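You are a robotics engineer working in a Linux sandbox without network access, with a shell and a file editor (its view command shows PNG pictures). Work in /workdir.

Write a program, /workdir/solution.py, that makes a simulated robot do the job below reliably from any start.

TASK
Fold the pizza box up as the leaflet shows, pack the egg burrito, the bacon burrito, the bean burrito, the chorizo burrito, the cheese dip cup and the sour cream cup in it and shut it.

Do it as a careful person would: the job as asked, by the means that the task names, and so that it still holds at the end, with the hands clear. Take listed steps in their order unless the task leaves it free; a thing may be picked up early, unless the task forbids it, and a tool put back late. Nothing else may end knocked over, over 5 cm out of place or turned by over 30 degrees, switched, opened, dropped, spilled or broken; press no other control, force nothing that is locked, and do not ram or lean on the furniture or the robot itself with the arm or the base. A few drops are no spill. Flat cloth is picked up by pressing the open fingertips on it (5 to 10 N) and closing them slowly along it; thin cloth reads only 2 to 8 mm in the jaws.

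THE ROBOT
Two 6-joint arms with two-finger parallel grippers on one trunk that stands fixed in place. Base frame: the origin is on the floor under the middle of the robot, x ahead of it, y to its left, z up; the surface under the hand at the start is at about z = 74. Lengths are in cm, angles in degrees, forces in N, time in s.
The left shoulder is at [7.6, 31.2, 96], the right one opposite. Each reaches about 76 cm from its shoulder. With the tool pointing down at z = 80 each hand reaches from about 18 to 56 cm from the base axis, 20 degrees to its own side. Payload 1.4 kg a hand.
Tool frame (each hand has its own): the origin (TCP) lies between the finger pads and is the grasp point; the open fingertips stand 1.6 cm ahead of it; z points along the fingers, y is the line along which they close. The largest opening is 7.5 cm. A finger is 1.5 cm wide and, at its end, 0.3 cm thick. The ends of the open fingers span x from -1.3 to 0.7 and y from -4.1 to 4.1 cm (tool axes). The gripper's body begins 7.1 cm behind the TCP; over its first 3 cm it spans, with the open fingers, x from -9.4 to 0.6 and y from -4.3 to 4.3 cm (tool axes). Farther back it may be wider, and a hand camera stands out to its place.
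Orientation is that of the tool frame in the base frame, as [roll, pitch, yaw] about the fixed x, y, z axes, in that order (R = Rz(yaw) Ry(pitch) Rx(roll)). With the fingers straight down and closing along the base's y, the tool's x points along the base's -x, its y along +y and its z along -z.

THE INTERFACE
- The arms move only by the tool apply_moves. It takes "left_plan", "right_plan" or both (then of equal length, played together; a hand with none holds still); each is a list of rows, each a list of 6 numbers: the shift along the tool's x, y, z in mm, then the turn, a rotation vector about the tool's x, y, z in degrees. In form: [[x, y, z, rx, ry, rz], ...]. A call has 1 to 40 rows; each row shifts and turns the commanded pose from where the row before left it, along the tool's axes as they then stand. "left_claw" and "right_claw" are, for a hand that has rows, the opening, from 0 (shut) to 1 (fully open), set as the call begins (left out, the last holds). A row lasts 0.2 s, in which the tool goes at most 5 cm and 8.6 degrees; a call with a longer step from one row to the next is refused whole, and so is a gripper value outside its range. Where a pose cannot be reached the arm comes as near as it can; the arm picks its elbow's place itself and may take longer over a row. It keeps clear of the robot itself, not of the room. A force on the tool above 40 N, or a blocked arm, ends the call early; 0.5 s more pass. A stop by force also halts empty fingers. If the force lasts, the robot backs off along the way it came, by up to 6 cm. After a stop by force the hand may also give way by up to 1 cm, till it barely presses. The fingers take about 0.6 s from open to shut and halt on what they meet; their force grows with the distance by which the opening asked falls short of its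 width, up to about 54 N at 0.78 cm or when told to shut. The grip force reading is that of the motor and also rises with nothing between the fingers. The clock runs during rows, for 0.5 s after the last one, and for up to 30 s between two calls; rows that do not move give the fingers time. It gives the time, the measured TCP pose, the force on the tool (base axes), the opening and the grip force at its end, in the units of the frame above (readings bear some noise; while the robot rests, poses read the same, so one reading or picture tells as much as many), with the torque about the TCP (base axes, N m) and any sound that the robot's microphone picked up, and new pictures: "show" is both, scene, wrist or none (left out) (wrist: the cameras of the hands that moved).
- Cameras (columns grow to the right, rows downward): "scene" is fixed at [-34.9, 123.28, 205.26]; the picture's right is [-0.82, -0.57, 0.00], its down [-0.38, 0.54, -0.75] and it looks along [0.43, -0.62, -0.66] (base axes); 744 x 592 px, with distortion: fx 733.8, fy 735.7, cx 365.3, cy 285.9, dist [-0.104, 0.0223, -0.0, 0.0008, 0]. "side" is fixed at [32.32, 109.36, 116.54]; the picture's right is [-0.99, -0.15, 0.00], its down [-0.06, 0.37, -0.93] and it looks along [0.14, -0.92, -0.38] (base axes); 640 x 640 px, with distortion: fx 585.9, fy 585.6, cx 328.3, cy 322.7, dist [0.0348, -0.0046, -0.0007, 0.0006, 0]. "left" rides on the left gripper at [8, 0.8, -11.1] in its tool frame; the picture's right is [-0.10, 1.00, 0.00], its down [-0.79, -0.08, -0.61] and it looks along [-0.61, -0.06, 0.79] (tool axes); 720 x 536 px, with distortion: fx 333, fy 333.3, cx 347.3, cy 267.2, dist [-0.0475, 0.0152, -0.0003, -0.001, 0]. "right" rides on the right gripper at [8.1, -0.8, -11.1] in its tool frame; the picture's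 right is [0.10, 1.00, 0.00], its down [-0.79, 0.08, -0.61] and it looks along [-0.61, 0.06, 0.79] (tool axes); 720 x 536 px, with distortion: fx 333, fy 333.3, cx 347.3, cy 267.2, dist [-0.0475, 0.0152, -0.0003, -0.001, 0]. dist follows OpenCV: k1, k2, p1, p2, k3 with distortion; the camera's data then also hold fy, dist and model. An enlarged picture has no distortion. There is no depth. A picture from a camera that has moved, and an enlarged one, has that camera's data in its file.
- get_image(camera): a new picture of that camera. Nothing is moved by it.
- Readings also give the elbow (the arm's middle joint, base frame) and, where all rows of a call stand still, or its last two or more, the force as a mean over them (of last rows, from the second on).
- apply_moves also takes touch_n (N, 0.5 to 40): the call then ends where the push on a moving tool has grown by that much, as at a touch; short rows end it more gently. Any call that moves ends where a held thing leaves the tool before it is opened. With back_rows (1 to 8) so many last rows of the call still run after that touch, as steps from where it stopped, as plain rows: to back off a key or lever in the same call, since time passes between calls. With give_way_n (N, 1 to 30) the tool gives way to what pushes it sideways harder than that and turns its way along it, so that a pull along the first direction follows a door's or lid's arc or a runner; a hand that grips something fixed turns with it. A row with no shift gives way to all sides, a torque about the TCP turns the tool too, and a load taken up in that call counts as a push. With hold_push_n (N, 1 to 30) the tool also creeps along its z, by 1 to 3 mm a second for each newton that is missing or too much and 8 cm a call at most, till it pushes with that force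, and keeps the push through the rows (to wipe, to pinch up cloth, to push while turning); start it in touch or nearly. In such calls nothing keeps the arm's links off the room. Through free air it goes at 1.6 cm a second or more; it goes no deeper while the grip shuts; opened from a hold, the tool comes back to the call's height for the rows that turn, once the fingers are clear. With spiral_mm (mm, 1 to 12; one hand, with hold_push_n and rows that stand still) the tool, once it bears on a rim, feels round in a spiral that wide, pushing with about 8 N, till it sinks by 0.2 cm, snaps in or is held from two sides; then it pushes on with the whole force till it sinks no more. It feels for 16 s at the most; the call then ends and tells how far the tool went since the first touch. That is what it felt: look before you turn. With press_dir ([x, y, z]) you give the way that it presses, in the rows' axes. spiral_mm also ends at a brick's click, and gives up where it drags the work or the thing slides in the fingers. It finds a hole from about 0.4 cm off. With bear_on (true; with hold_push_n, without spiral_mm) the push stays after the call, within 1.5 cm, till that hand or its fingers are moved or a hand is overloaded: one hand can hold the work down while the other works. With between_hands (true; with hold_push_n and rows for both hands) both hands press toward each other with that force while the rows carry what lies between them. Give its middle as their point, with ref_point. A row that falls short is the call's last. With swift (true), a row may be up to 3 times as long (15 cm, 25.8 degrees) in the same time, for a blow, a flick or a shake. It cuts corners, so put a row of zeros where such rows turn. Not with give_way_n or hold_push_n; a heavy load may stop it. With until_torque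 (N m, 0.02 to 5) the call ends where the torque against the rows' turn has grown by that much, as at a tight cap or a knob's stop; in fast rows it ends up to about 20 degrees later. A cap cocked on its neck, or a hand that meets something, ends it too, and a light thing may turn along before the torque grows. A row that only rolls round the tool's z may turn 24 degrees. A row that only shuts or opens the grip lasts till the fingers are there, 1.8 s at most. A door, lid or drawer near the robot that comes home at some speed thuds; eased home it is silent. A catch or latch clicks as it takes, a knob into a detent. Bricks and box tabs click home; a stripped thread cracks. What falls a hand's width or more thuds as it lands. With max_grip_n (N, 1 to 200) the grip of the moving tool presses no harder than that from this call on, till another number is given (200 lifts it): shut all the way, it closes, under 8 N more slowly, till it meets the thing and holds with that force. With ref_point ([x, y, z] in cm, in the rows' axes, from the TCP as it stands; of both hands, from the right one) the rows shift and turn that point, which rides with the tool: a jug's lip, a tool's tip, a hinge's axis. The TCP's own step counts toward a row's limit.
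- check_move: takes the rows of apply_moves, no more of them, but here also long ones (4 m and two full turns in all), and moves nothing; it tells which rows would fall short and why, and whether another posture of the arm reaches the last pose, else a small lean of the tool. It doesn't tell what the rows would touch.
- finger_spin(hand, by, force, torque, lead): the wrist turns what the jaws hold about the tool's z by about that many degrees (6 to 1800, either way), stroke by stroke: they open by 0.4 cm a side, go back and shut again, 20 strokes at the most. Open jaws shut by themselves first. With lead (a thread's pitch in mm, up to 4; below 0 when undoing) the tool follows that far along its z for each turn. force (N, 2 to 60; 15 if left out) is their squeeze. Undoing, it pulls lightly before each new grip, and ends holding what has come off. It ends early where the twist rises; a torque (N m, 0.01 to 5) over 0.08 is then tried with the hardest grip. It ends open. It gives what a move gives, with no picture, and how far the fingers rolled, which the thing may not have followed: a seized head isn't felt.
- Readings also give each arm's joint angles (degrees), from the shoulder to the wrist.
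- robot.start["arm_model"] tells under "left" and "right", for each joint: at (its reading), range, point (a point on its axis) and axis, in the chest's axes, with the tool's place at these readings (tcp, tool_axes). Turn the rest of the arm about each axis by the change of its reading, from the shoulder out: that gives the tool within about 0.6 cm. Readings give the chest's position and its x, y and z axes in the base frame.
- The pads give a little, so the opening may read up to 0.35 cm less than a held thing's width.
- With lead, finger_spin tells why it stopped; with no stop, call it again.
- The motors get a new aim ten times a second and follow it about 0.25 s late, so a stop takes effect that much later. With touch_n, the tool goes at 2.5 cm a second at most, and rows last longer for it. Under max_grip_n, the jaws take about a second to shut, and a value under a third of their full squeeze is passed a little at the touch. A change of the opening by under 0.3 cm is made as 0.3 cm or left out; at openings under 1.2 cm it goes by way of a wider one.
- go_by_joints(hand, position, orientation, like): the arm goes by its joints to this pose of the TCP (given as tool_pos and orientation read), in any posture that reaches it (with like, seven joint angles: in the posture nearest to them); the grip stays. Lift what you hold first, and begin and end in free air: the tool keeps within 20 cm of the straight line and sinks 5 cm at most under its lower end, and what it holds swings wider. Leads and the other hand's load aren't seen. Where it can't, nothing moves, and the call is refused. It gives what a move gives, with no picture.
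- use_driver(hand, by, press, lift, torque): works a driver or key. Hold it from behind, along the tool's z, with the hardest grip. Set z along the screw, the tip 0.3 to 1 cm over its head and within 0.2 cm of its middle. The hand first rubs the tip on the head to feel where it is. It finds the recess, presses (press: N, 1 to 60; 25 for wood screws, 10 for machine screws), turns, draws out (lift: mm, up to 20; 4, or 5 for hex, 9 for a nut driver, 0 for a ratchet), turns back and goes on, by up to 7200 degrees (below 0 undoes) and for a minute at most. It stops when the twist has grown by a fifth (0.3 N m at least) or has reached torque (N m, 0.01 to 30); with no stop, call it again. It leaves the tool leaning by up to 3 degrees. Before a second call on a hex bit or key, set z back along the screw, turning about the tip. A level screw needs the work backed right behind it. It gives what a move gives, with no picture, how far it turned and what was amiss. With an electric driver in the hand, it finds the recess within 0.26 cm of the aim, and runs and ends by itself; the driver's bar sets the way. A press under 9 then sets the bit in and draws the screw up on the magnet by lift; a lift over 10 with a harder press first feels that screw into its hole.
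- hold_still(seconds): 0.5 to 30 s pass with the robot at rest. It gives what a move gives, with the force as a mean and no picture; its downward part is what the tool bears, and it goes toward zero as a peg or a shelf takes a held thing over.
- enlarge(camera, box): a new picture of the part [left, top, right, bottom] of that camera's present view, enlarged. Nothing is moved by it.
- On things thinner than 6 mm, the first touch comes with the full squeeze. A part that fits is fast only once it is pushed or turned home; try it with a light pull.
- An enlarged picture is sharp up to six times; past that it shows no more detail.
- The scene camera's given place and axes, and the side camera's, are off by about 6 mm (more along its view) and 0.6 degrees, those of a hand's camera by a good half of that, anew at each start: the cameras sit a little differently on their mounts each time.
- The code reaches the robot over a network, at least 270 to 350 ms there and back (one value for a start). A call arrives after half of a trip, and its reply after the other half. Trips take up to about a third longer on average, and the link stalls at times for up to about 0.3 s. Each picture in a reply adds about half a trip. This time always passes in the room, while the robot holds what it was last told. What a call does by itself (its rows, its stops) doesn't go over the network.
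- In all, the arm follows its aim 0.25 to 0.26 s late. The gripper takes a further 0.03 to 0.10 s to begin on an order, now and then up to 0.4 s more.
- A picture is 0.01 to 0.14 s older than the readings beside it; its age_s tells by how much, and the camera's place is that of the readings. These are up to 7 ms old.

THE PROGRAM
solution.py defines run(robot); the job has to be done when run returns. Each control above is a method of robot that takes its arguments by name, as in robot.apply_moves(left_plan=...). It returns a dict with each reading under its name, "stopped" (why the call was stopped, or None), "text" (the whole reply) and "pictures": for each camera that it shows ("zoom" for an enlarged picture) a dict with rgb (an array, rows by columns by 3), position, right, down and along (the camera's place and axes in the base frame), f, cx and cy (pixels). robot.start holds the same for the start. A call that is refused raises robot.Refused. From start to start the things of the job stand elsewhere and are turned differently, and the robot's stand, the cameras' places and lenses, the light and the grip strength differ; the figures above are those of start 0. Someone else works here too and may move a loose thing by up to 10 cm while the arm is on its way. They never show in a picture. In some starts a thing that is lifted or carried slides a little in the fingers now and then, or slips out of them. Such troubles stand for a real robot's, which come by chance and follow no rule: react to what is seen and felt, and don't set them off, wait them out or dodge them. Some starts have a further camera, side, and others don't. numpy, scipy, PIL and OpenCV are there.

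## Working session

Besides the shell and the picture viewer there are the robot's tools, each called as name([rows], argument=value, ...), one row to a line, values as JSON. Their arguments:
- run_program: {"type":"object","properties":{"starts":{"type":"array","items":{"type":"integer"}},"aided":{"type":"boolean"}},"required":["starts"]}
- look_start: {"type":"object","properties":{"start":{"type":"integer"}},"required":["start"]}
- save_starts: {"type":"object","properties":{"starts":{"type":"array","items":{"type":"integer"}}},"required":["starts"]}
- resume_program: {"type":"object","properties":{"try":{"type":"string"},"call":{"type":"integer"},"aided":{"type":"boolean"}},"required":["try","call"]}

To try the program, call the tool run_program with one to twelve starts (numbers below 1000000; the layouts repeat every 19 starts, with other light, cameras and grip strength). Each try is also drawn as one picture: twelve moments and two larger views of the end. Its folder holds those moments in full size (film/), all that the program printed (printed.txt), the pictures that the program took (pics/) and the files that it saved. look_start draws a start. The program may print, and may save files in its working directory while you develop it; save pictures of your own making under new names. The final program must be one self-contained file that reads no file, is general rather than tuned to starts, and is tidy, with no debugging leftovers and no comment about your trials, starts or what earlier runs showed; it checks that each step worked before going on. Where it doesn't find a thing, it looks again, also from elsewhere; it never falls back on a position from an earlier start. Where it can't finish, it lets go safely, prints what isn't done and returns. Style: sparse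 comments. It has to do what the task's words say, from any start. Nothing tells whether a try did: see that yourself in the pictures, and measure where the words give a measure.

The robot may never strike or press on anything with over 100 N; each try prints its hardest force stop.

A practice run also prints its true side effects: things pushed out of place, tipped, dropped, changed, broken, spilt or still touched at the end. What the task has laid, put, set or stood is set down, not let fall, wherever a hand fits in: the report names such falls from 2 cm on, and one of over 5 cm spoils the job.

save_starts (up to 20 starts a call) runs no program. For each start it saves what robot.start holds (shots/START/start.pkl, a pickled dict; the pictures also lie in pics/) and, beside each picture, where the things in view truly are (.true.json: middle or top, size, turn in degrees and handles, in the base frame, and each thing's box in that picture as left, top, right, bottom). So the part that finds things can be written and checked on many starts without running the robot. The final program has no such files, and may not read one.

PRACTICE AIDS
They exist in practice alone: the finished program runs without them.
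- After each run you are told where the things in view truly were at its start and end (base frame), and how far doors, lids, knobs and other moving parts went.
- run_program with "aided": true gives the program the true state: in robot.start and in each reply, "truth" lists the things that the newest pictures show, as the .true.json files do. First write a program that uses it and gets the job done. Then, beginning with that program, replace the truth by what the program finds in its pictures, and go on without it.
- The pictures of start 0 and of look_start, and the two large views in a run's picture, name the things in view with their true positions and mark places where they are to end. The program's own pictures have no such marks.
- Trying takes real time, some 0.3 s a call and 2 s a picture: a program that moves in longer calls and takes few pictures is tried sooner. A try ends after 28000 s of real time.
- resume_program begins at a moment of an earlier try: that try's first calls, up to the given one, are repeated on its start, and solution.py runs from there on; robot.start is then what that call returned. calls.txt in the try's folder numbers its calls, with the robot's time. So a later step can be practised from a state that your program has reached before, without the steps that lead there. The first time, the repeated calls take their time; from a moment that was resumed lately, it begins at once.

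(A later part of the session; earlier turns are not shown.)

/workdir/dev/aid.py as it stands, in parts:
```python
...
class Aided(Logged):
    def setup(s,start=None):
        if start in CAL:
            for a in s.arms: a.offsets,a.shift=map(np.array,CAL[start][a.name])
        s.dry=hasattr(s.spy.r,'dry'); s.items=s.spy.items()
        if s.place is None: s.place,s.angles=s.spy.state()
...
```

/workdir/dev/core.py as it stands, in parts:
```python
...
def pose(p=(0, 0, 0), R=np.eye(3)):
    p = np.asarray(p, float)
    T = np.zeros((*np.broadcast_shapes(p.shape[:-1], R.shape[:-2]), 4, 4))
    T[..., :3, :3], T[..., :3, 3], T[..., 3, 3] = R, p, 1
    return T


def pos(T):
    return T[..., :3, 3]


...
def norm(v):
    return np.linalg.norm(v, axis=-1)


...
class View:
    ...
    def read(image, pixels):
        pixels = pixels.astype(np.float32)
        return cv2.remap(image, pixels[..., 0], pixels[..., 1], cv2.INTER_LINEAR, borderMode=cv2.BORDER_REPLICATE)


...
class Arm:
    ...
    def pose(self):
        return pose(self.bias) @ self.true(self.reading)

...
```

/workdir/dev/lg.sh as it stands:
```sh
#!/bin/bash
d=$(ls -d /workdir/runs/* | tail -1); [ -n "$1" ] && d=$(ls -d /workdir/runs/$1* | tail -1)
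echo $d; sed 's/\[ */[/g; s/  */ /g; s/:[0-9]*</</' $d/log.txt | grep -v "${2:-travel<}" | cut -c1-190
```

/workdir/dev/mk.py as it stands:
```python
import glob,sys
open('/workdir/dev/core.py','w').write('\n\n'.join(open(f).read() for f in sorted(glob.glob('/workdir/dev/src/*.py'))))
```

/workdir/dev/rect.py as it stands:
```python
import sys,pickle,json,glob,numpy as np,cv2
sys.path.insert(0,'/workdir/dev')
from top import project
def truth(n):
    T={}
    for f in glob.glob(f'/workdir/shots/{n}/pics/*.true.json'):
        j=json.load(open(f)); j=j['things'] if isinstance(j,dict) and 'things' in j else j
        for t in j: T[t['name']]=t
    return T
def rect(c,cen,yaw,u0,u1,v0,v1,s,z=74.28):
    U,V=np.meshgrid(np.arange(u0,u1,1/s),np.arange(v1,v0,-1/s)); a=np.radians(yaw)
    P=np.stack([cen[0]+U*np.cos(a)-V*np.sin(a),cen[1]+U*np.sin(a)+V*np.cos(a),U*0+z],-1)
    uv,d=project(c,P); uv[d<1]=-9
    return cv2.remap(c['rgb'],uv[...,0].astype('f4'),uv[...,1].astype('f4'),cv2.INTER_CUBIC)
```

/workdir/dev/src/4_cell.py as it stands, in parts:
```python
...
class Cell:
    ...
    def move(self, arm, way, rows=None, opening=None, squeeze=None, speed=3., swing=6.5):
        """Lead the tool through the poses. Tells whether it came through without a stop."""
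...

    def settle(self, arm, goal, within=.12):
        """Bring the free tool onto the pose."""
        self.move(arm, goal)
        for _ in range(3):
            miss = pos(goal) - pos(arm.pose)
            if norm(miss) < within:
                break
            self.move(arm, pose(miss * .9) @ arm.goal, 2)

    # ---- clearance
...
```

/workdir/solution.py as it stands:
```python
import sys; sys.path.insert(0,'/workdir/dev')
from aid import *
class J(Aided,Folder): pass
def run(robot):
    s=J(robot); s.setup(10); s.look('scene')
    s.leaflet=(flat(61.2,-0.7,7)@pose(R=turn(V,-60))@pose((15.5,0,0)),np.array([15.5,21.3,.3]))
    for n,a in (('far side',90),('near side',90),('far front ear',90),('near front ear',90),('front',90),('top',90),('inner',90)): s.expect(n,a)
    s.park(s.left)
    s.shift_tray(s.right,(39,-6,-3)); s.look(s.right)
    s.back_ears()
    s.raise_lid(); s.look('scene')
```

```bash
cd /workdir; cat dev/ops.py; cat runs/057*/solution.py; echo ------; cat runs/058*/solution.py
```

```text
from lib0 import *
Z=74.0; ZOOM=[]
def low(h,p,R):
    c,r=balls(h,p,R); return (c[2:,2]-r[2:]).min()-Z
def margin(h,p,R,F=(0,0,0),at=None):
    pc,Rc=loaded(h,p,R,np.asarray(F,float),at)
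    return min(ik(h,p,R)[1],ik(h,pc,Rc)[1],5*min(bar(h,p,R),bar(h,pc,Rc)),10*low(h,p,R)+10)
def park(b,h):
    sg=1 if h=='left' else -1; p,R=b.meas(h)
    travel(b,h,np.array([30,42.*sg,95]),Rz(az_of(h,[30,42*sg]))@DOWN)
def easy(h,p,R,m=3,shift=9):
    """the pose, leaning outward as far as the arm needs"""
    A=Rz(az_of(h,p))
    for a in range(0,61,3):
        Q=A@Ry(-a)@A.T@R; o=p+[min(shift,max(0,3-bar(h,p,Q))),0,0]
        if ik(h,o,Q)[1]>m: return o,Q
    return p,R
def rise(h,p,R,z):
    return [easy(h,p+up*dz,R,shift=max(0,dz-5)*.4) for dz in np.linspace(0,z-p[2],int((z-p[2])/3)+2)[1:]] if z>p[2] else []
def travel(b,h,p1,R1,z=88,**kw):
    """up, over by joint interpolation, down"""
    A=[b.cmd[h]]+rise(h,*b.cmd[h],z); Cc=rise(h,p1,R1,z)[::-1]+[(p1,R1)]
    qa,qc=ik(h,*A[-1])[0],ik(h,*Cc[0])[0]
    n=int(max(np.abs(qa-qc).max()/7,np.linalg.norm(A[-1][0]-Cc[0][0])/4))+1
    b.go(**{h:A[1:]+[(*easy(h,*fk(h,qa+(qc-qa)*i/n)[:2],m=0),1) for i in range(1,n)]+Cc},**kw)
def bearable(h,p,R,F,at):
    """the command for as much of F as the arm can bear here, and that share"""
    q=ik(h,p,R)[0]
    for k in np.arange(1,-.01,-.05):
        pc,Rc=loaded(h,p,R,np.asarray(F,float)*k,at); qc,m=ik(h,pc,Rc)
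        if np.linalg.norm(pc-p)<12 and m>1 and bar(h,pc,Rc)>.3 and np.abs(qc-q)[3:].max()<10: break
    return pc,Rc,k
def plan_crease(H0,d,hands,span=(-7,-3.5,0,3.5,7),rmax=45):
    ax=np.cross(d,up); o=[]
    for h in hands:
        for s in span:
            H=H0+ax*s
            for sg in (1,-1):
                for lam in range(-30,31,5):
                    R0=frame(-up,y=sg*d)@Ry(lam); m=99; k=1
                    for rho,w,ins,N in ((-12,6.4,-1.6,0),(-3,5.85,.3,25),(18,5.5,0,24),(rmax,5.2,0,9),(0,0,0,8),(45,0,0,5)):
                        R=rotv(ax*rho)@R0; P=H-d*ins; p=P-R@[0,-sg*w/2,1.6]
                        m=min(m,margin(h,p,R))
                        if m>0: k=min(k,bearable(h,p,R,-up*N,P)[2])
                    o.append((float(round(min(m,6)+k*20*(m>0)-abs(lam)*.05-abs(s)*.1,1)),h,s,sg,lam,round(m),float(round(k,2))))
    o.sort(reverse=True); print('plan',o[0]); return o[0][:5]
def crease(b,H0,d,L,hands,N=25,rmax=45,then=None,**kw):
    ax=np.cross(d,up); _,h,s,sg,lam=plan_crease(H0,d,hands,rmax=rmax,**kw); H=H0+ax*s
    C=h[0]+'c'; R0=frame(-up,y=sg*d)@Ry(lam); cx=-.3-np.sign(lam)*.7
    def pose(P,w,rho,N,share=1,n=None,Fin=0):
        R=rotv(ax*rho)@R0; p=P-R@[cx,-sg*w/2,1.6]
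        o=bearable(h,p,R,-up*N-d*Fin,P+R@[0,sg*w/2*(1-share),0])[:2]; return (*o,n) if n else o
    def width(): return b.last[h+'_gripper_width']
    def inner(z=None):
        p,R=b.meas(h); P=p+R@[cx,-sg*width()/2,1.6]
        return P if z is None else np.array([*P[:2],z[2]])
    def roll(): return np.degrees(np.arcsin(sg*b.meas(h)[1][2,1]))
    def look(): b.pic(h); b.angles()
    def go(*way,c=None,**k): b.go(**{h:list(way)},**({} if c is None else {C:c/7.5}),**k)
    w=L+.9; r0=-12; P=H+d*(L+1.1-w)+up*1.3
    travel(b,h,*pose(P+up*1.2,w,r0,0),**{C:w/7.5},max_grip_n=200)
    e=P+up*1.2-inner(); e[2]=0; P0=P+e*.7
    go(pose(P0-up*1.,w,r0,0,n=6),pose(P0-up*.5,w,r0,3,0,2),tag='touch')
    P=inner(); P0=P.copy(); f=2.5
    for i in range(4):
        go(pose(P0-d*1.8,w,r0,3,0,6 if i==0 else 3,f),tag='slide'); moved=(P0-inner())@d
        if moved>1.5: break
        f+=min(1.2,(2.-moved)*1.2)
    look()
    P=inner(); lo=None; r0=-6; P=P-up*np.radians(6)*w
    for i in range(12):
        go(pose(P,w,r0,N,0,8 if i==0 else 1,2),tag='press'); tq=sg*(b.meas(h)[1].T@b.last[h+'_wrist_torque'])[0]
        print('   level',round(r0,1),round(roll()-r0,1),round(tq,2))
        if tq>-.1 and lo is not None: break
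        if tq<-.3: lo=r0
        st=-2. if lo is None else 1.2 if tq<-.55 else .5
        r0+=st; P=P-up*np.radians(st)*w/2
    r0-=max(0,tq-.1)
    go(pose(P,w-.2,r0,N,0,4,2),c=0,max_grip_n=7,tag='nip')
    P=inner(P); w=width()
    go(pose(P,w,r0,N,.1,3,3),pose(P+d*.2,w-.2,r0+3,N,1,5,4),pose(P+d*(w-L),L,r0+27,N-1,1,8,3),c=0,max_grip_n=15,tag='lift'); look()
    rho=27
    for it in range(5):
        P=inner(P); w=6.2 if it else 7.2
        go(pose(P,w,r0+rho,14,1,2,-1),pose(P,w,r0-2,20,1,rho//7+1),c=w,max_grip_n=200,tag='back')
        go(pose(P,5.4,r0,23,1,3),c=0,max_grip_n=16 if it==0 else 24,tag='close'); look()
        if width()<1.5: break
        if width()>5.6: P=inner(P); go(pose(P+d*.4,5.3,r0,23,1,3,1),c=5.0,max_grip_n=200,tag='seat')
        P=inner(P); w=width()+.25; rho=rmax
        go(pose(P,w,r0+18,21,1,5),pose(P,w,r0+rmax,14,1,7,-1),c=0,max_grip_n=18 if it==0 else 24,tag='up'); look()
        if b.last[h+'_gripper_force']<4: print('MISSED'); p,R=b.meas(h); go((p,R,5),*rise(h,p,R,82)); look(); return None
        if width()<3.9: break
    P=inner(P)
    go(pose(P,0,r0+rmax,12,1,4),c=0,max_grip_n=40,tag='pinch'); look(); P=inner(P)
    go(pose(P,0,r0+49,5,1,4),tag='over'); look()
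    go(pose(P,0,r0,0,1,8),tag='ease')
    if then:
        b.pic(h); W,B=b.box(); c,yaw=then; T=Rz(yaw)@B.T; p,R=b.cmd[h]
        go((np.array([*c,74])+T@(p-W(0,0,0))+up*.4,T@R),v=1.5,w=3,tag='carry')
    p,R=b.cmd[h]; go((p,R,2),*rise(h,p,R,84),c=5.5,tag='off'); look()
    return h

def tcp(P,R,off=(0,0,1.6)): return np.asarray(P,float)-R@np.asarray(off,float),R
def other(h): return 'left' if h=='right' else 'right'
def stances(h,P,tilts=(0,12,24,36),rolls=(0,45,-45,90,-90)):
    return [(t,lean(az_of(h,P),t,r)) for t in tilts for r in rolls]
def press(b,h,spots,N,avoid):
    """hold the card down at one of the spots, clear of the other hand's poses"""
    o=[]
    for i,P in enumerate(spots):
        for az in range(0,360,45):
            for t in (0,12,24):
                for r in range(0,360,45):
                    if t==0 and az: continue
                    R=lean(az,t,r); p,_=tcp(P,R); m=margin(h,p,R)
                    if m<3: continue
                    pc,Rc,k=bearable(h,p,R,-up*N,P)
                    g=min(gap(*((x,a) if h=='left' else (a,x))) for a in avoid for x in ((p,R),(pc,Rc)))
                    o.append((min(m,10)*.3+min(g,8)+k*15-t*.05-i*.3,i,R,m,g,k))
    sc,i,R,m,g,k=max(o,key=lambda t:t[0]); P=spots[i]; print('press',i,round(m),round(g,1),round(k,2))
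    travel(b,h,*tcp(P+up*1.5,R),**{h[0]+'c':0},max_grip_n=200)
    b.go(**{h:[(*tcp(P-up*.7,R),4),(*bearable(h,*tcp(P,R),-up*N,P)[:2],6)]},tag='hold')
def release(b,h):
    p,R=b.meas(h); b.go(**{h:[(p,R,4),*rise(h,p,R,84)]},tag='release')
def ear_path(b,h,su,sv,top=142):
    W,B=b.box(); H=W(su*10.9,sv*10.3,4.); e=B[:,1]*sv; o=[]
    for sg,r in ((1,3.6),(-1,4.1)):
        for t in (0,6,12,18):
            T=rotv(-B[:,1]*t*np.sign(B[:,0]@(H-[6,30 if h=='left' else -30,0]))); way=[]
            for th in np.linspace(0,top,15):
                Q=Rz(th*su*sv); way.append((H+Q@e*r,T@Q@frame(-up,x=-sg*e)))
            o.append((min(8,*(margin(h,*x) for x in way))-t*.15+sg*.2,sg,t,way))
    m,sg,t,way=max(o,key=lambda x:x[0]); print('ear',h,su,sv,round(m,1),sg,t)
    return way
def ear(b,h,su,sv,top=142):
    way=ear_path(b,h,su,sv,top); C=h[0]+'c'; W,B=b.box(); p,R=way[0]
    travel(b,h,p+B[:,0]*su*.6,R,z=84,**{C:.6},max_grip_n=200); b.pic(h)
    b.go(**{h:[(p,R,3)],C:0},max_grip_n=25,tag='pinch'); b.pic(h); b.angles()
    b.go(**{h:way},tag='ear'); b.pic(h); b.angles()
    b.go(**{h:way[:7:-1]},tag='back'); p,R=way[8]
    b.go(**{h:[(p,R,2),*rise(h,p,R,84)],C:.35},max_grip_n=200,tag='out'); b.pic(h); b.angles()

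def pair(h,x,a): return gap(*((x,a) if h=='left' else (a,x)))
def grip_wall(b,h,spots,avoid,N=12):
    """pinch an upright wall at one of the spots (point on the wall, outward normal, how far out it leans there)"""
    o=[]
    for i,(P,n,out) in enumerate(spots):
        for sg in (1,-1):
            for lam in range(-35,36,7):
                R=frame(-up,y=sg*n)@Ry(lam); m=min(margin(h,P,R),margin(h,P+up*4,R))
                if m<2: continue
                pc,Rc,k=bearable(h,P,R,-up*N,P)
                g=min([9]+[pair(h,x,a) for a in avoid for x in ((P,R),(pc,Rc))])
                o.append((min(m,10)*.3+min(g,6)+k*10-abs(lam)*.05-i*.3,i,R,m,g,k,sg,lam))
    sc,i,R,m,g,k,sg,lam=max(o,key=lambda t:t[0]); P,n,out=spots[i]; print('grip',i,round(m),round(g,1),round(k,2),sg,lam); C=h[0]+'c'
    travel(b,h,P+n*out+up*4.5,R,**{C:.6},max_grip_n=200)
    b.go(**{h:[(P+n*out,R,4)]}); b.pic(h)
    b.go(**{h:[(P,R,6)],C:0},max_grip_n=45,tag='grip')
    return P,R
def bear(h,P,R,N=12,n=5): return (*bearable(h,P,R,-up*N,P)[:2],n)
def front_plan(b,h):
    W,B=b.box(); v=B[:,1]; ax=B[:,0]
    def dirn(a): return -v*np.cos(np.radians(a))+up*np.sin(np.radians(a))
    H=W(0,-10.65,.15)
    def grip(phi,psi): return H+dirn(phi)*5.8+dirn(psi)*3.9
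    path=[(38,60),(50,66),(60,73),(70,82),(80,92),(90,102),(96,110)]
    def Rof(psi,sg,l): return rotv(ax*(90-psi))@frame(-up,y=v*sg)@Ry(l)
    sg,l=max(((sg,l) for sg in (1,-1) for l in (-20,-10,0,10,20)),key=lambda c:min(8,*(margin(h,*tcp(H+dirn(f)*r,Rof(45,*c),(0,-c[0]*3.5,1.6))) for f,r in ((5,13),(40,8),(90,4))))-abs(c[1])*.1)
    return H,dirn,grip,path,(lambda s:Rof(s,sg,l)),sg
def front_up(b,h):
    W,B=b.box(); v=B[:,1]; C=h[0]+'c'; g=other(h)
    H,dirn,grip,path,Rof,sg=front_plan(b,h)
    G,RG=grip_wall(b,g,[(W(su*10.6,vv,3.3),B[:,0]*su,.6) for vv in (5,8) for su in (-1,1)],[(W(0,-9,4),Rof(90)),(W(0,-7,10),Rof(90))])
    b.pic('scene'); b.angles()
    R=Rof(45); P=H-v*13.4+up*2.3; off=(-.3,-sg*3.5,1.6)
    travel(b,h,*tcp(P,R,off),**{C:7/7.5},max_grip_n=200)
    b.go(**{g:[(G+up*6,RG,6)]},tag='tilt'); b.pic(h); b.pic('side'); b.angles()
    b.go(**{h:[tip(h,P+v*3.6,R,v*1.5,6,off)]},tag='slide'); b.pic(h)
    b.go(**{g:[(G,RG,6),bear(g,G,RG)]},tag='down'); b.pic(h); b.pic('side'); b.angles()
    for fs in (((20,9.5,1,2.5),(30,8.8,.7,3),(40,8,.5,3.5)),((55,7.3,0,4),(70,6.9,0,4.5),(82,6.7,0,4.5),(91,6.7,0,4.5))):
        b.go(**{h:[tip(h,H+dirn(f)*r,R,-dirn(f)*c+dirn(f+90)*t,4,off) for f,r,c,t in fs]},tag='lift'); b.pic(h); b.pic('side'); b.angles()
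    p=b.cmd[h][0]
    b.go(**{h:[(p-v*7-up*.5,R,6),easy(h,p-v*11+up*4,R)]},tag='off'); b.pic(h); b.angles()
    if b.truth['pizza box front wall']['now']<30: raise RuntimeError('front')
    return G,RG
def upright(b,g,G,RG,a=12,N=12):
    W,B=b.box(); su=np.sign((G-W(0,0))@B[:,0]); T=rotv(-B[:,1]*su*a); O=G-up*3.2
    b.go(**{g:[bear(g,O+T@(G-O),T@RG,N)]},tag='upright')
def front_over(b,h,G,RG):
    W,B=b.box(); v=B[:,1]; ax=B[:,0]; C=h[0]+'c'; g=other(h); su=np.sign((G-W(0,0))@ax)
    def at(y,z): return W(0,-10.65+y,z)
    def arc(a,r=4.6): return at(.3+r*np.sin(np.radians(a)),5.8+r*np.cos(np.radians(a)))
    def nrm(a): return v*np.cos(np.radians(a))-up*np.sin(np.radians(a))
    def Rof(t,sg,l): return rotv(ax*t)@frame(-up,y=v*sg)@Ry(l)
    sg,l=max(((sg,l) for sg in (1,-1) for l in (-20,-10,0,10,20)),key=lambda c:min(8,*(margin(h,at(y,z),Rof(t,*c)) for y,z,t in ((-12,9,15),(2,9,15),(0,3,0))))-abs(c[1])*.1)
    def pose(P,F,t=15,w=6.6,n=3): return tip(h,P,Rof(t,sg,l),F,n,off=(0,sg*w/2,1.6))
    def look(): b.pic(h); b.pic('side'); b.angles()
    travel(b,h,*pose(at(-9,7.5),(0,0,0))[:2],z=90,**{C:6.6/7.5})
    b.go(**{h:[pose(at(-6,9),v*1),pose(at(-3,10),v*2),pose(arc(-8),v*3)]},tag='stop'); look()
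    upright(b,g,G,RG)
    b.go(**{h:[pose(arc(a),nrm(a)*4.5) for a in (15,35,55,75)]},tag='over'); look()
    p,R=b.meas(g); b.go(**{g:[(p,R,4)]}); b.go(**{g:[(p,R,2),*rise(g,p,R,85)],g[0]+'c':.45},max_grip_n=200,tag='leave'); look()
    G,RG=grip_wall(b,g,[(W(-su*10.6,vv,3.3),-B[:,0]*su,.8) for vv in (5,8)],[(at(0,3),Rof(0,sg,l)),b.meas(h)]); look()
    upright(b,g,G,RG); look()
    for part,w in (((90,105),6.6),((120,135),5.8),((150,),4.5)):
        b.go(**{h:[pose(arc(a),nrm(a)*5,15-(a-90)*.15,w) for a in part],C:w/7.5},tag='over'); look()
    R=Rof(0,sg,l)
    b.go(**{h:[(at(.35,3.4),R,8)],C:0},max_grip_n=40,tag='squeeze'); look()
    b.go(**{h:[(*loaded(h,at(.35,3.4),R,-up*10),6)]},tag='down'); look()
    b.go(**{h:[(at(.35,3.4),R,3),(at(.35,10),R,5)],C:.6},max_grip_n=200,tag='off'); look()
def flat_path(b,h,su,vv=-6):
    W,B=b.box(); d=-B[:,0]*su; o=[]
    pts=[(-3.6,4.2,0,0),(-1.5,4.2,.5,0),(.6,4.3,2,0),(2.4,3.8,3,-2),(3.6,2.6,2,-4),(4.1,1.4,1,-5),(4.2,.5,0,-7)]
    for az in range(0,360,45):
        for t in (0,10,20):
            for r in range(0,360,45):
                if t==0 and az: continue
                R=lean(az,t,r); P=[W(su*10.15,vv,z)+d*y for y,z,*_ in pts]
                m=min(margin(h,*tcp(x,R)) for x in (P[0],P[-1])); g=min(pair(h,tcp(x,R),b.meas(other(h))) for x in (P[0],P[3],P[-1]))
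                o.append((min(m,10)*.3+min(g,6)+R[:,2]@d*4+abs(R[:,0]@d)-t*.03,R,P))
    sc,R,P=max(o,key=lambda t:t[0])
    return [tip(h,x,R,d*fy+up*fz,3) for x,(_,_,fy,fz) in zip(P,pts)]
def flatten(b,h,su,wait=0):
    way=flat_path(b,h,su)
    travel(b,h,*way[0][:2],z=85,**{h[0]+'c':0})
    b.go(**{h:way[1:]},tag='flat'); b.pic(h); b.angles()
    if wait: b.r.hold_still(seconds=wait)
    b.go(**{h:[(*x[:2],1) for x in way[-2::-1]]},tag='back'); b.pic(h); b.angles()
def seat_plan(b,h):
    W,B=b.box(); g=other(h); v=B[:,1]; ax=B[:,0]; o=[]
    for su in (1,-1):
      for ur,ul in ((5,-6),(7.5,-6),(7.5,-8)):
        for sg in (1,-1):
          for l in (-30,-15,0,15,30):
            R=frame(-up,y=v*sg)@Ry(l); p=W(su*ur,-10.3,3.); m=margin(h,p,R)
            if m<2: continue
            for sx in (1,-1):
              for t in (0,12,24,36):
                for t2 in (0,15,30):
                  Q=rotv(-ax*t2)@rotv(-v*su*t)@frame(-up,x=v*sx); P=W(su*ul,-10.1,5.9); q,_=tcp(P,Q,(-.3,0,1.6)); m2=margin(g,q,Q)
                  if m2<2: continue
                  qc,Qc,k=bearable(g,q,Q,-up*22,P); gp=min(pair(h,(p,R),x) for x in ((q,Q),(qc,Qc)))
                  o.append((min(m,m2,8)*.3+3*min(gp,1.5)+k*10-abs(l)*.03-t*.04-t2*.05+ul*.1,p,R,P,Q,(su,ur,ul,sg,l,sx,t,t2,round(gp,1),k)))
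    r=max(o,key=lambda t:t[0]); print('seat',r[-1]); return r[1:5]

def hold_front(b,h,u=0):
    W,B=b.box()
    return grip_wall(b,h,[(W(u,-10.3,3.6),-B[:,1],0)],[])
def shift(b,h,G,RG,c,yaw):
    W,B=b.box(); T=Rz(yaw)@B.T; G1=np.array([*c,74])+T@(G-W(0,0)); R1=T@RG
    b.go(**{h:[(G+up*.3,RG,2),(G1+up*.3,R1)]},v=1.5,w=2.5,tag='shift')
    b.go(**{h:[bear(h,G1,R1,10)]}); b.pic('scene'); b.pic(h); b.angles()
    return G1,R1
def back_ear(b,h,su,wend):
    W,B=b.box(); u=B[:,0]*su; v=B[:,1]; H=W(su*10.15,10.3,2.6); C=h[0]+'c'; w=6.2
    def pos(a): a=np.radians(a); return H+4.2*(v*np.cos(a)-u*np.sin(a))+.8*(u*np.cos(a)+v*np.sin(a))+u*w/2
    def m(a): a=np.radians(a); return u*np.cos(a)+v*np.sin(a)
    Rs=[rotv(-v*t)@frame(-up,x=v*sx) for t in (-14,-7,0,7,14,21) for sx in (-1,1)]
    R=max(Rs,key=lambda R:min(8,*(min(margin(h,*tcp(pos(a),R)),2*pair(h,tcp(pos(a),R),b.meas(other(h)))) for a in (-15,90,130)))+R[2,2]*-20-R[:,0]@v*.5)
    print('ear',su,np.round(R[:,0]@v),np.round(R[:,2],2))
    def look(): b.pic(h); b.angles(1)
    travel(b,h,*tcp(pos(-15),R),z=84,**{C:w/7.5},max_grip_n=200)
    b.go(**{h:[tip(h,pos(a),R,-m(a)*1.5,2) for a in range(0,136,15)]},tag='sweep'); look()
    P=H-v*3.2-u*(wend/2-.15)
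    b.go(**{h:[(*tcp(P,R),4),(*tcp(P,R),3)],C:wend/7.5},tag='squeeze'); look()
    b.go(**{h:[(*tcp(P,R),2)],C:3/7.5}); b.go(**{h:rise(h,*tcp(P,R),84)},tag='out'); look()

def tilt_up(b,h,su,end=92):
    """tip the tray about its back crease"""
    W,B=b.box(); u=B[:,0]; O=W(0,10.66,.15); P=W(su*10.15,6.,3.4); o=[]; C=h[0]+'c'
    def at(R,a): T=rotv(-u*a); return O+T@(P-O),T@R
    for sg in (1,-1):
        for t in (15,25,35,45,55):
            R=rotv(u*t)@frame(-up,y=u*sg); o.append((min(10,*(margin(h,*at(R,a)) for a in (0,45,end))),t,sg,R))
    m,t,sg,R=max(o,key=lambda x:x[0]-abs(x[1]-45)*.01); print('tilt',m,t,sg)
    def look(): b.pic('side'); b.pic(h); b.angles(1)
    travel(b,h,P+up*5,R,**{C:.5},max_grip_n=200)
    b.go(**{h:[(P,R,4)]}); b.go(**{h:[(P,R,5)],C:0},tag='grip')
    for seq in ((10,20,30),(45,60),(75,end)):
        b.go(**{h:[(*loaded(h,*at(R,a),-up*8,O+u*su*10),4) for a in seq]},tag='tilt'); look()
    b.go(**{h:[(*at(R,a),3) for a in (75,60,45,30,15,0)]},tag='back'); look()
    b.go(**{h:[(P,R,3)],C:.5}); b.go(**{h:rise(h,P,R,85)}); look()
import sys; sys.path.insert(0,'/workdir/dev')
from ops import *
def run(robot):
    FROM.append('050'); b=Bot(robot); b.pic('scene'); W,B=b.box(); h='right'; g='left'; v=B[:,1]
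    def look(): b.pic(h); b.angles(1)
    p,R,P,Q=seat_plan(b,h)
    b.go(right=[(*b.meas(h),3)],rc=3.5/7.5,max_grip_n=200); b.go(right=[(*b.meas(h),2)])
    b.go(right=[(p+v*.9,R,10)]); look()
    b.go(right=[(p,R,8)],rc=.75/7.5,tag='light'); look()
    b.go(right=[(p,R,3)],tag='light'); look()
    b.go(left=[(*b.meas(g),4)]); b.go(left=[(*b.meas(g),2),*rise(g,*b.meas(g),88)],lc=.5,max_grip_n=200); look()
    W,B=b.box(); p,R,P,Q=seat_plan(b,h)
    travel(b,g,*tcp(P+up*3+B[:,0]*2,Q),lc=0)
    b.go(left=[tcp(P+up*1.5,Q,(-.3,0,1.6))]); b.pic(g); b.pic('side')
    for N in (3,8,14,20):
        b.go(left=[(*bearable(g,*tcp(P,Q,(-.3,0,1.6)),-up*N,P)[:2],6)],tag='top'); look()
    b.pic(g); b.pic('side')
    b.go(right=[(p,R,6)],rc=2/7.5,tag='open'); look()
    release(b,g); look()
    p,R=b.meas(h)
    b.go(right=[(p,R,3)],rc=.6,max_grip_n=200); b.go(right=rise(h,p,R,84),tag='off'); look()
------
import sys; sys.path.insert(0,'/workdir/dev')
from ops import *
def run(robot):
    FROM.append('057'); b=Bot(robot); b.pic('scene'); W,B=b.box(); h='right'; g='left'; v=B[:,1]
    def look(): b.pic(h); b.angles(1)
    park(b,g)
    P=W(0,-10.0,5.8)
    Q=max((frame(-up,x=v*s) for s in (1,-1)),key=lambda Q:margin(h,*tcp(P,Q)))
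    travel(b,h,*tcp(P+up*2,Q,(-.3,0,1.6)),rc=0)
    for N in (5,15,22,27,31):
        pc,Rc,k=bearable(h,*tcp(P,Q,(-.3,0,1.6)),-up*N,P)
        b.go(right=[(pc,Rc,5)],tag=f'top{N*k:.0f}'); look()
    release(b,h); look()
```

```bash
cd /workdir; cat dev/viz.py dev/mont.py; ls runs/061_start10 | head -30
```

```text
import sys; sys.path.insert(0,'/workdir/dev')
from core import *
def draw(view,state,im=None,col=(255,0,0),allp=False):
    im=view.rgb[...,::-1].copy() if im is None else im
    F=frames_in_camera(view,state)
    if allp:
        P=at(F[EDGE_PANEL],EDGE_POINT); vis=card_depth(F,P)>1-.5/norm(P); px=view.pixels(P)[vis&(P[:,2]>2)]
    else: px=outline_in_view(view,F)[2]
    for p in px: cv2.circle(im,(int(p[0]*8),int(p[1]*8)),8,col,-1,cv2.LINE_AA,3)
    return im
def sheet(ims,cols,W,name='/tmp/a.png'):
    o=[]; H=int(W*.75)
    for im in ims:
        s=min(W/im.shape[1],H/im.shape[0]); r=cv2.resize(im,None,fx=s,fy=s,interpolation=cv2.INTER_AREA); c=np.zeros((H,W,3),np.uint8); c[:r.shape[0],:r.shape[1]]=r[:H,:W]; o.append(c)
    while len(o)%cols: o.append(o[0]*0)
    cv2.imwrite(name,np.vstack([np.hstack(o[i:i+cols]) for i in range(0,len(o),cols)]))
def label(im,t): cv2.putText(im,t,(5,26),0,.9,(0,0,255),2); return im
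def tool(S,h): return pose(S[h+'_tool_pos'],Rotation.from_euler('xyz',S[h+'_orientation'],degrees=True).as_matrix())
np.set_printoptions(suppress=True,precision=2,linewidth=200)
def view_of(d,arms):
    a=arms.get(d['camera'])
    if a: a.reading=d['reading']
    return View(d['picture'],a)
def calib(D,n=99,noise=(1.5,-1,2)):
    arms={h:Arm(h) for h in('left','right')}; S=[]; pl=D[0]['truth'][0]+[noise[0],noise[1],0,0,0,noise[2]]
    for h,a in arms.items():
        Dh=[d for d in D if d['camera']==h]
        sh=[mount_shift(view_of(d,arms),d['opening']) for d in Dh[:n+4]]; a.shift=np.median([x for x in sh if x is not None],0); k=0
        for d in Dh:
            v=view_of(d,arms); x=np.zeros(27); x[PLACE]=pl; sp=np.zeros(27); sp[:6]=[3,3,3,1.5,1.5,1]
            f=fit_box(v,x,sp,(40,28,20,14,10,7,5,3.5,2.5,2,1.6))
            if f.agree>100 and f.disagree<.25*f.agree and k<n: S.append((a,v,f)); k+=1
    return arms,calibrate(list(arms.values()),S,pl)
import sys,cv2,numpy as np,glob
# usage: mont.py run cols width names...
run=sys.argv[1]; cols=int(sys.argv[2]); W=int(sys.argv[3])
d=glob.glob(f'/workdir/runs/{run}_*')[0]
fs=[]
for n in sys.argv[4:]:
    fs+=sorted(glob.glob(f'{d}/pics/{n}*.png')) or sorted(glob.glob(f'{d}/{n}*.png')) or sorted(glob.glob(f'{d}/{n}*.jpg'))
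H=int(W*0.77); ims=[]
for f in fs:
    im=cv2.imread(f); s=min(W/im.shape[1],H/im.shape[0]); im=cv2.resize(im,None,fx=s,fy=s,interpolation=cv2.INTER_AREA)
    c=np.zeros((H,W,3),np.uint8); c[:im.shape[0],:im.shape[1]]=im[:H,:W]
    cv2.putText(c,f.split('/')[-1][:-4],(4,16),0,0.55,(0,0,255),2); ims.append(c)
while len(ims)%cols: ims.append(ims[0]*0)
cv2.imwrite('/tmp/a.png',np.vstack([np.hstack(ims[i:i+cols]) for i in range(0,len(ims),cols)]))
calls.txt
film
film.png
log.txt
pics
printed.txt
solution.py
state.pkl
text.txt
```

```bash
cd /workdir; sed -i "s/s.dry=hasattr(s.spy.r,'dry')/s.dry=type(s.spy.r).__name__=='Mock'/" dev/aid.py
python3 - <<'E'
import re
p='/workdir/dev/src/4_cell.py'; s=open(p).read()
s=s.replace("""    def settle(self, arm, goal, within=.12):
        \"\"\"Bring the free tool onto the pose.\"\"\"
        self.move(arm, goal)
        for _ in range(3):
            miss = pos(goal) - pos(arm.pose)
            if norm(miss) < within:
                break
            self.move(arm, pose(miss * .9) @ arm.goal, 2)
""","""    def settle(self, arm, goal, within=.2):
        \"\"\"Bring the free tool onto the pose.\"\"\"
        self.move(arm, goal)
        for _ in range(3):
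            miss = pos(goal) - pos(arm.pose)
            if norm(miss) < within:
                break
            self.move(arm, pose(miss * .6) @ arm.goal, 2)
""")
open(p,'w').write(s)
E
python3 dev/mk.py; rm -f runs/061_start10/state.pkl; python3 dev/dry.py 10 36.2 -2 16 | tail -3
```

```text
dry ok 42 calls 100 s sim 3 s cpu
```

resume_program(try="058_start10", call=208, aided=true)

```text
start 10: the program ran to its end; ended at 483 s after 57 calls; force stops 0; side effects: none; picture: runs/062_start10/film.png
truly, at the start (base frame, cm): pizza box middle [39.1, -0.7, 74.1], turned 25.0 degrees; egg burrito middle [30.6, -44.4, 75.8], turned -110.0 degrees; pizza box inside top [39.0, -0.6, 74.3], turned 25.0 degrees; bacon burrito middle [26.3, -29.7, 75.8], turned 110.0 degrees; bean burrito middle [58.6, -35.5, 75.8], turned 59.0 degrees; chorizo burrito middle [43.3, -40.5, 75.8], turned 118.0 degrees; cheese dip cup middle [61.8, 28.2, 75.7], turned -179.0 degrees; sour cream cup middle [72.3, 32.2, 75.7], turned -144.0 degrees; pizza box right lid wing middle [38.5, 28.5, 74.1], turned to 0.0 degrees (shut 90.0, open 0.0); pizza box lid flap middle [22.6, 34.4, 74.1], turned to 0.0 degrees (shut 90.0, open 0.0); pizza box lid middle [27.9, 23.1, 74.1], turned to 0.0 degrees (shut 90.0, open 0.0); pizza box right back ear middle [45.2, 16.7, 74.1], turned to 0.0 degrees (shut 90.0, open 0.0); pizza box left lid wing middle [17.0, 18.4, 74.1], turned to 0.0 degrees (shut 90.0, open 0.0); pizza box back wall middle [33.4, 11.4, 74.1], turned to -0.0 degrees (shut 90.0, open 0.0); peg tin middle [38.0, -94.0, 76.2], turned -90.0 degrees; pizza box left front ear middle [33.1, -18.2, 74.1], turned to -0.0 degrees (shut 90.0, open 0.0)
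truly, at the end (base frame, cm): pizza box middle [38.9, -5.9, 74.1], turned 0.0 degrees; egg burrito middle [30.6, -44.4, 75.8], turned -110.0 degrees; pizza box inside top [38.9, -5.7, 74.3], turned 0.0 degrees; bacon burrito middle [26.3, -29.7, 75.8], turned 110.0 degrees; bean burrito middle [58.6, -35.5, 75.8], turned 59.0 degrees; chorizo burrito middle [43.3, -40.5, 75.8], turned 118.0 degrees; cheese dip cup middle [61.8, 28.2, 75.7], turned -179.0 degrees; sour cream cup middle [72.3, 32.2, 75.7], turned -144.0 degrees; pizza box wall top middle [38.8, -16.3, 79.6], turned to 92.3 degrees (shut 90.0, open 0.0); pizza box inner wall middle [38.8, -15.9, 76.9], turned to 87.0 degrees (shut 90.0, open 0.0); pizza box front wall middle [38.8, -16.6, 76.9], turned to 89.5 degrees (shut 90.0, open 0.0); pizza box lid flap middle [39.0, 30.6, 85.2], turned to 1.4 degrees (shut 90.0, open 0.0); pizza box right side middle [49.0, -5.9, 76.9], turned to 89.7 degrees (shut 90.0, open 0.0); pizza box left side middle [28.7, -5.9, 76.9], turned to 89.7 degrees (shut 90.0, open 0.0); pizza box lid middle [38.9, 19.2, 80.2], turned to 2.0 degrees (shut 90.0, open 0.0); pizza box left back ear middle [31.7, 4.4, 76.9], turned to 91.4 degrees (shut 90.0, open 0.0)
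truly, parts that move: pizza box right lid wing turns from 90 (shut) to 0 (open) degrees: 0 at the start, 0 to 0.5 on the way, 0.5 at the end; pizza box lid flap turns from 90 (shut) to 0 (open) degrees: 0 at the start, 0 to 2.4 on the way, 1.4 at the end; pizza box lid turns from 90 (shut) to 0 (open) degrees: 0 at the start, -1.8 to 15.8 on the way, 2 at the end; pizza box right back ear turns from 90 (shut) to 0 (open) degrees: 0 at the start, 0 to 166 on the way, 88.6 at the end; pizza box left lid wing turns from 90 (shut) to 0 (open) degrees: 0 at the start, 0 to 0.3 on the way, 0.3 at the end; pizza box back wall turns from 90 (shut) to 0 (open) degrees: -0 at the start, -0.3 to -0 on the way, -0 at the end; pizza box left front ear turns from 90 (shut) to 0 (open) degrees: -0 at the start, -0 to -0 on the way, -0 at the end; pizza box wall top turns from 90 (shut) to 0 (open) degrees: 90.9 at the start, 89.6 to 94.4 on the way, 92.3 at the end
```

```bash
cd /workdir; dev/lg.sh; python3 dev/mont.py 062 4 400 '*'
```

```text
/workdir/runs/062_start10
resumed without state
#3 LOOK s fs=89 ns=89 front=90 top=91 inner=88 [36.2, -2.0, 74.2] 16.0 0
 choose park l 2.5 z=[0.0, 0.0, -1.0] x=[-0.78, -0.62, 0.0]
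 choose grip_wall r 2.5 z=[0.0, 0.0, -1.0] x=[-0.96, -0.28, 0.0]
#6 grip_wall<shift_tray:739 r tip=[0.3 -10.3 2. ] F=[0.2 -0.1 -0. ] w=4.01 g=0
#7 grip_wall<shift_tray:739 r tip=[0.2 -10.2 1.8] F=[0.1 -0.2 0.7] w=0.88 g=37
#8 shift_tray<run:9 r tip=[-1.7 -14.3 1.9] F=[0.4 -0.3 0.1] w=0.88 g=37
#9 lift_off<shift_tray:742 r tip=[-0.1 -10.2 1.9] F=[0.1 -0.1 0.2] w=0.88 g=37
#10 set_grip<lift_off:716 r tip=[-0.2 -10.3 1.8] F=[0.2 -0. 0.6] w=3.98 g=0
#11 lift_off<shift_tray:742 r tip=[0.1 -10.2 7.8] F=[-0.1 -0.1 0.1] w=3.98 g=0
#12 LOOK r fs=89 ns=89 ffe=90 nfe=90 front=90 top=90 inner=90 [38.6, -5.5, 74.2] -2.0 0
 choose ear_sweep l 1.6 z=[-0.14, 0.0, -0.99] x=[-0.5, -0.87, 0.07]
 choose ear_sweep l 2.1 z=[0.14, 0.0, -0.99] x=[-0.26, -0.97, -0.04]
 choose ear_sweep r 2.5 z=[-0.0, -0.0, -1.0] x=[-0.0, -1.0, -0.0]
 choose ear_sweep r 1.1 z=[0.46, 0.26, -0.85] x=[0.07, -0.96, -0.26]
 choose park l 2.5 z=[0.0, 0.0, -1.0] x=[-0.78, -0.62, 0.0]
 choose press r 1.5 z=[0.0, 0.41, -0.91] x=[-0.87, 0.46, 0.2]
#15 press<back_ears:763 r tip=[5.7 -5.7 2.2] F=[1.2 2.4 -18.3] w=0.00 g=42
 choose ear_sweep l 1.6 z=[-0.14, 0.0, -0.99] x=[-0.5, -0.87, 0.07]
#17 LOOK l fs=90 ns=90 ffe=90 nfe=90 front=90 top=93 inner=86 [38.6, -5.5, 74.2] -2.0 0
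#18 settle<back_ears:768 l tip=[-13.5 13.9 3.3] F=[0.2 0.4 1.4] w=0.00 g=37
#19 settle<back_ears:768 l tip=[-13. 13.5 3.5] F=[0.4 0.2 1.3] w=0.00 g=37
#20 settle<back_ears:768 l tip=[-13. 13.5 3.5] F=[0.4 0.2 1.4] w=0.00 g=37
#21 settle<back_ears:768 l tip=[-13.4 13.9 3.3] F=[0.5 0.3 2. ] w=0.00 g=37
#22 back_ears<run:10 l tip=[-9. 7.1 3.4] F=[-0.6 -0.5 -0. ] w=0.00 g=37
#23 LOOK l fs=90 ns=90 ffe=90 nfe=90 nbe=172 front=90 top=94 inner=85 [38.6, -5.6, 74.2] -1.0 0
#24 back_ears<run:10 l tip=[-6.7 13.2 3.4] F=[0.3 0.1 0.9] w=0.00 g=37
#25 lift_off<back_ears:774 l tip=[-6.9 13.3 3.3] F=[0. 0.2 0.5] w=0.00 g=37
#26 lift_off<back_ears:774 l tip=[-6.5 13.2 9.5] F=[-0.2 -0.3 -0.5] w=0.00 g=37
#27 LOOK l fs=90 ns=90 ffe=90 nfe=90 nbe=92 front=90 top=94 inner=85 [38.6, -5.6, 74.2] -1.0 0
 choose ear_sweep l 2.1 z=[0.07, -0.12, -0.99] x=[-0.26, -0.96, 0.1]
#29 LOOK l fs=90 ns=90 ffe=90 nfe=90 nbe=92 front=90 top=94 inner=85 [38.7, -5.6, 74.2] -1.0 0
#30 settle<back_ears:768 l tip=[12.1 14. 3.4] F=[0.1 -0.1 -0.2] w=0.00 g=37
#31 back_ears<run:10 l tip=[9.2 7.1 3.7] F=[1. -1.5 -0.1] w=0.00 g=37
#32 LOOK l fs=90 ns=90 ffe=90 fbe=166 nfe=90 nbe=92 front=90 top=94 inner=85 [38.6, -5.8, 74.3] 0.0 1
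#33 back_ears<run:10 l tip=[6.6 12.5 3.3] F=[0.1 0.6 0.7] w=0.00 g=37
#34 lift_off<back_ears:774 l tip=[6.2 12.7 3. ] F=[0.1 0.1 0.3] w=0.00 g=37
#35 lift_off<back_ears:774 l tip=[6.6 12.5 9.1] F=[0.1 0.1 0.4] w=0.00 g=37
#36 LOOK l fs=90 ns=90 ffe=90 fbe=89 nfe=90 nbe=92 front=90 top=94 inner=85 [38.6, -5.8, 74.2] 0.0 0
#37 lift_off<back_ears:777 r tip=[5.9 -5.3 2.6] F=[0.5 0.3 -1.7] w=0.00 g=43
#38 lift_off<back_ears:777 r tip=[5.7 -5.4 8.1] F=[0.2 -0.3 -0.6] w=0.00 g=43
 choose raise_lid l 1.6 z=[0.21, -0.79, -0.57] x=[-0.97, -0.26, 0.0]
 choose park l 2.5 z=[0.0, 0.0, -1.0] x=[-0.78, -0.62, 0.0]
 choose grip_wall r 2.5 z=[0.0, 0.0, -1.0] x=[-1.0, 0.0, 0.0]
#41 grip_wall<raise_lid:800 r tip=[0.2 -10.5 2. ] F=[-0.2 0.2 -0.1] w=4.01 g=0
#42 grip_wall<raise_lid:800 r tip=[0.1 -10.6 1.7] F=[-0.2 0.2 0.9] w=0.88 g=40
#44 raise_lid<run:11 r tip=[0.1 -11.1 1.8] F=[-0. 0.3 1.2] w=0.88 g=40
#45 LOOK l fs=90 ns=90 ffe=90 fbe=89 nfe=90 nbe=92 front=90 top=93 inner=87 lid=-2 [38.5, -6.1, 76.7] 0.0 14
#46 raise_lid<run:11 l tip=[-0.1 38.2 5. ] F=[0.2 0.2 0.2] w=0.00 g=37
#47 LOOK l fs=90 ns=90 ffe=90 fbe=89 nfe=90 nbe=92 front=90 top=93 inner=87 lid=-2 [38.5, -6.1, 76.6] 0.0 13
#48 raise_lid<run:11 r tip=[0.2 -10.6 1.6] F=[-0.2 0.6 -6.3] w=0.88 g=39
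#49 LOOK l fs=90 ns=90 ffe=90 fbe=89 nfe=90 nbe=92 front=90 top=93 inner=87 lid=7 [38.9, -5.9, 74.2] 0.0 0
#50 raise_lid<run:11 l tip=[-0.6 12.1 27.1] F=[-0.5 -0.1 -0.3] w=0.00 g=37
#51 LOOK l fs=90 ns=90 ffe=90 fbe=89 nfe=90 nbe=92 front=90 top=94 inner=87 lid=16 flap=2 [38.9, -5.9, 74.1] 0.0 0
#52 raise_lid<run:11 l tip=[-0.3 45.3 5.9] F=[-0. 0.2 0.3] w=0.00 g=37
#53 lift_off<raise_lid:813 r tip=[-0.1 -10.6 1.8] F=[0. 0.1 -1.1] w=0.88 g=39
#54 set_grip<lift_off:716 r tip=[0. -10.5 1.8] F=[-0. 0.2 -1.1] w=3.98 g=0
#55 lift_off<raise_lid:813 r tip=[-0. -10.4 7.6] F=[0.1 -0.1 0.5] w=3.98 g=0
#56 LOOK r fs=90 ns=90 ffe=90 fbe=89 nfe=90 nbe=91 front=90 top=92 inner=87 back=26 lid=2 [38.9, -5.9, 74.1] 0.0 0
#57 LOOK s fs=90 ns=90 ffe=90 fbe=89 nfe=90 nbe=91 front=90 top=92 inner=87 back=26 lid=2 [38.9, -5.9, 74.1] 0.0 0
```

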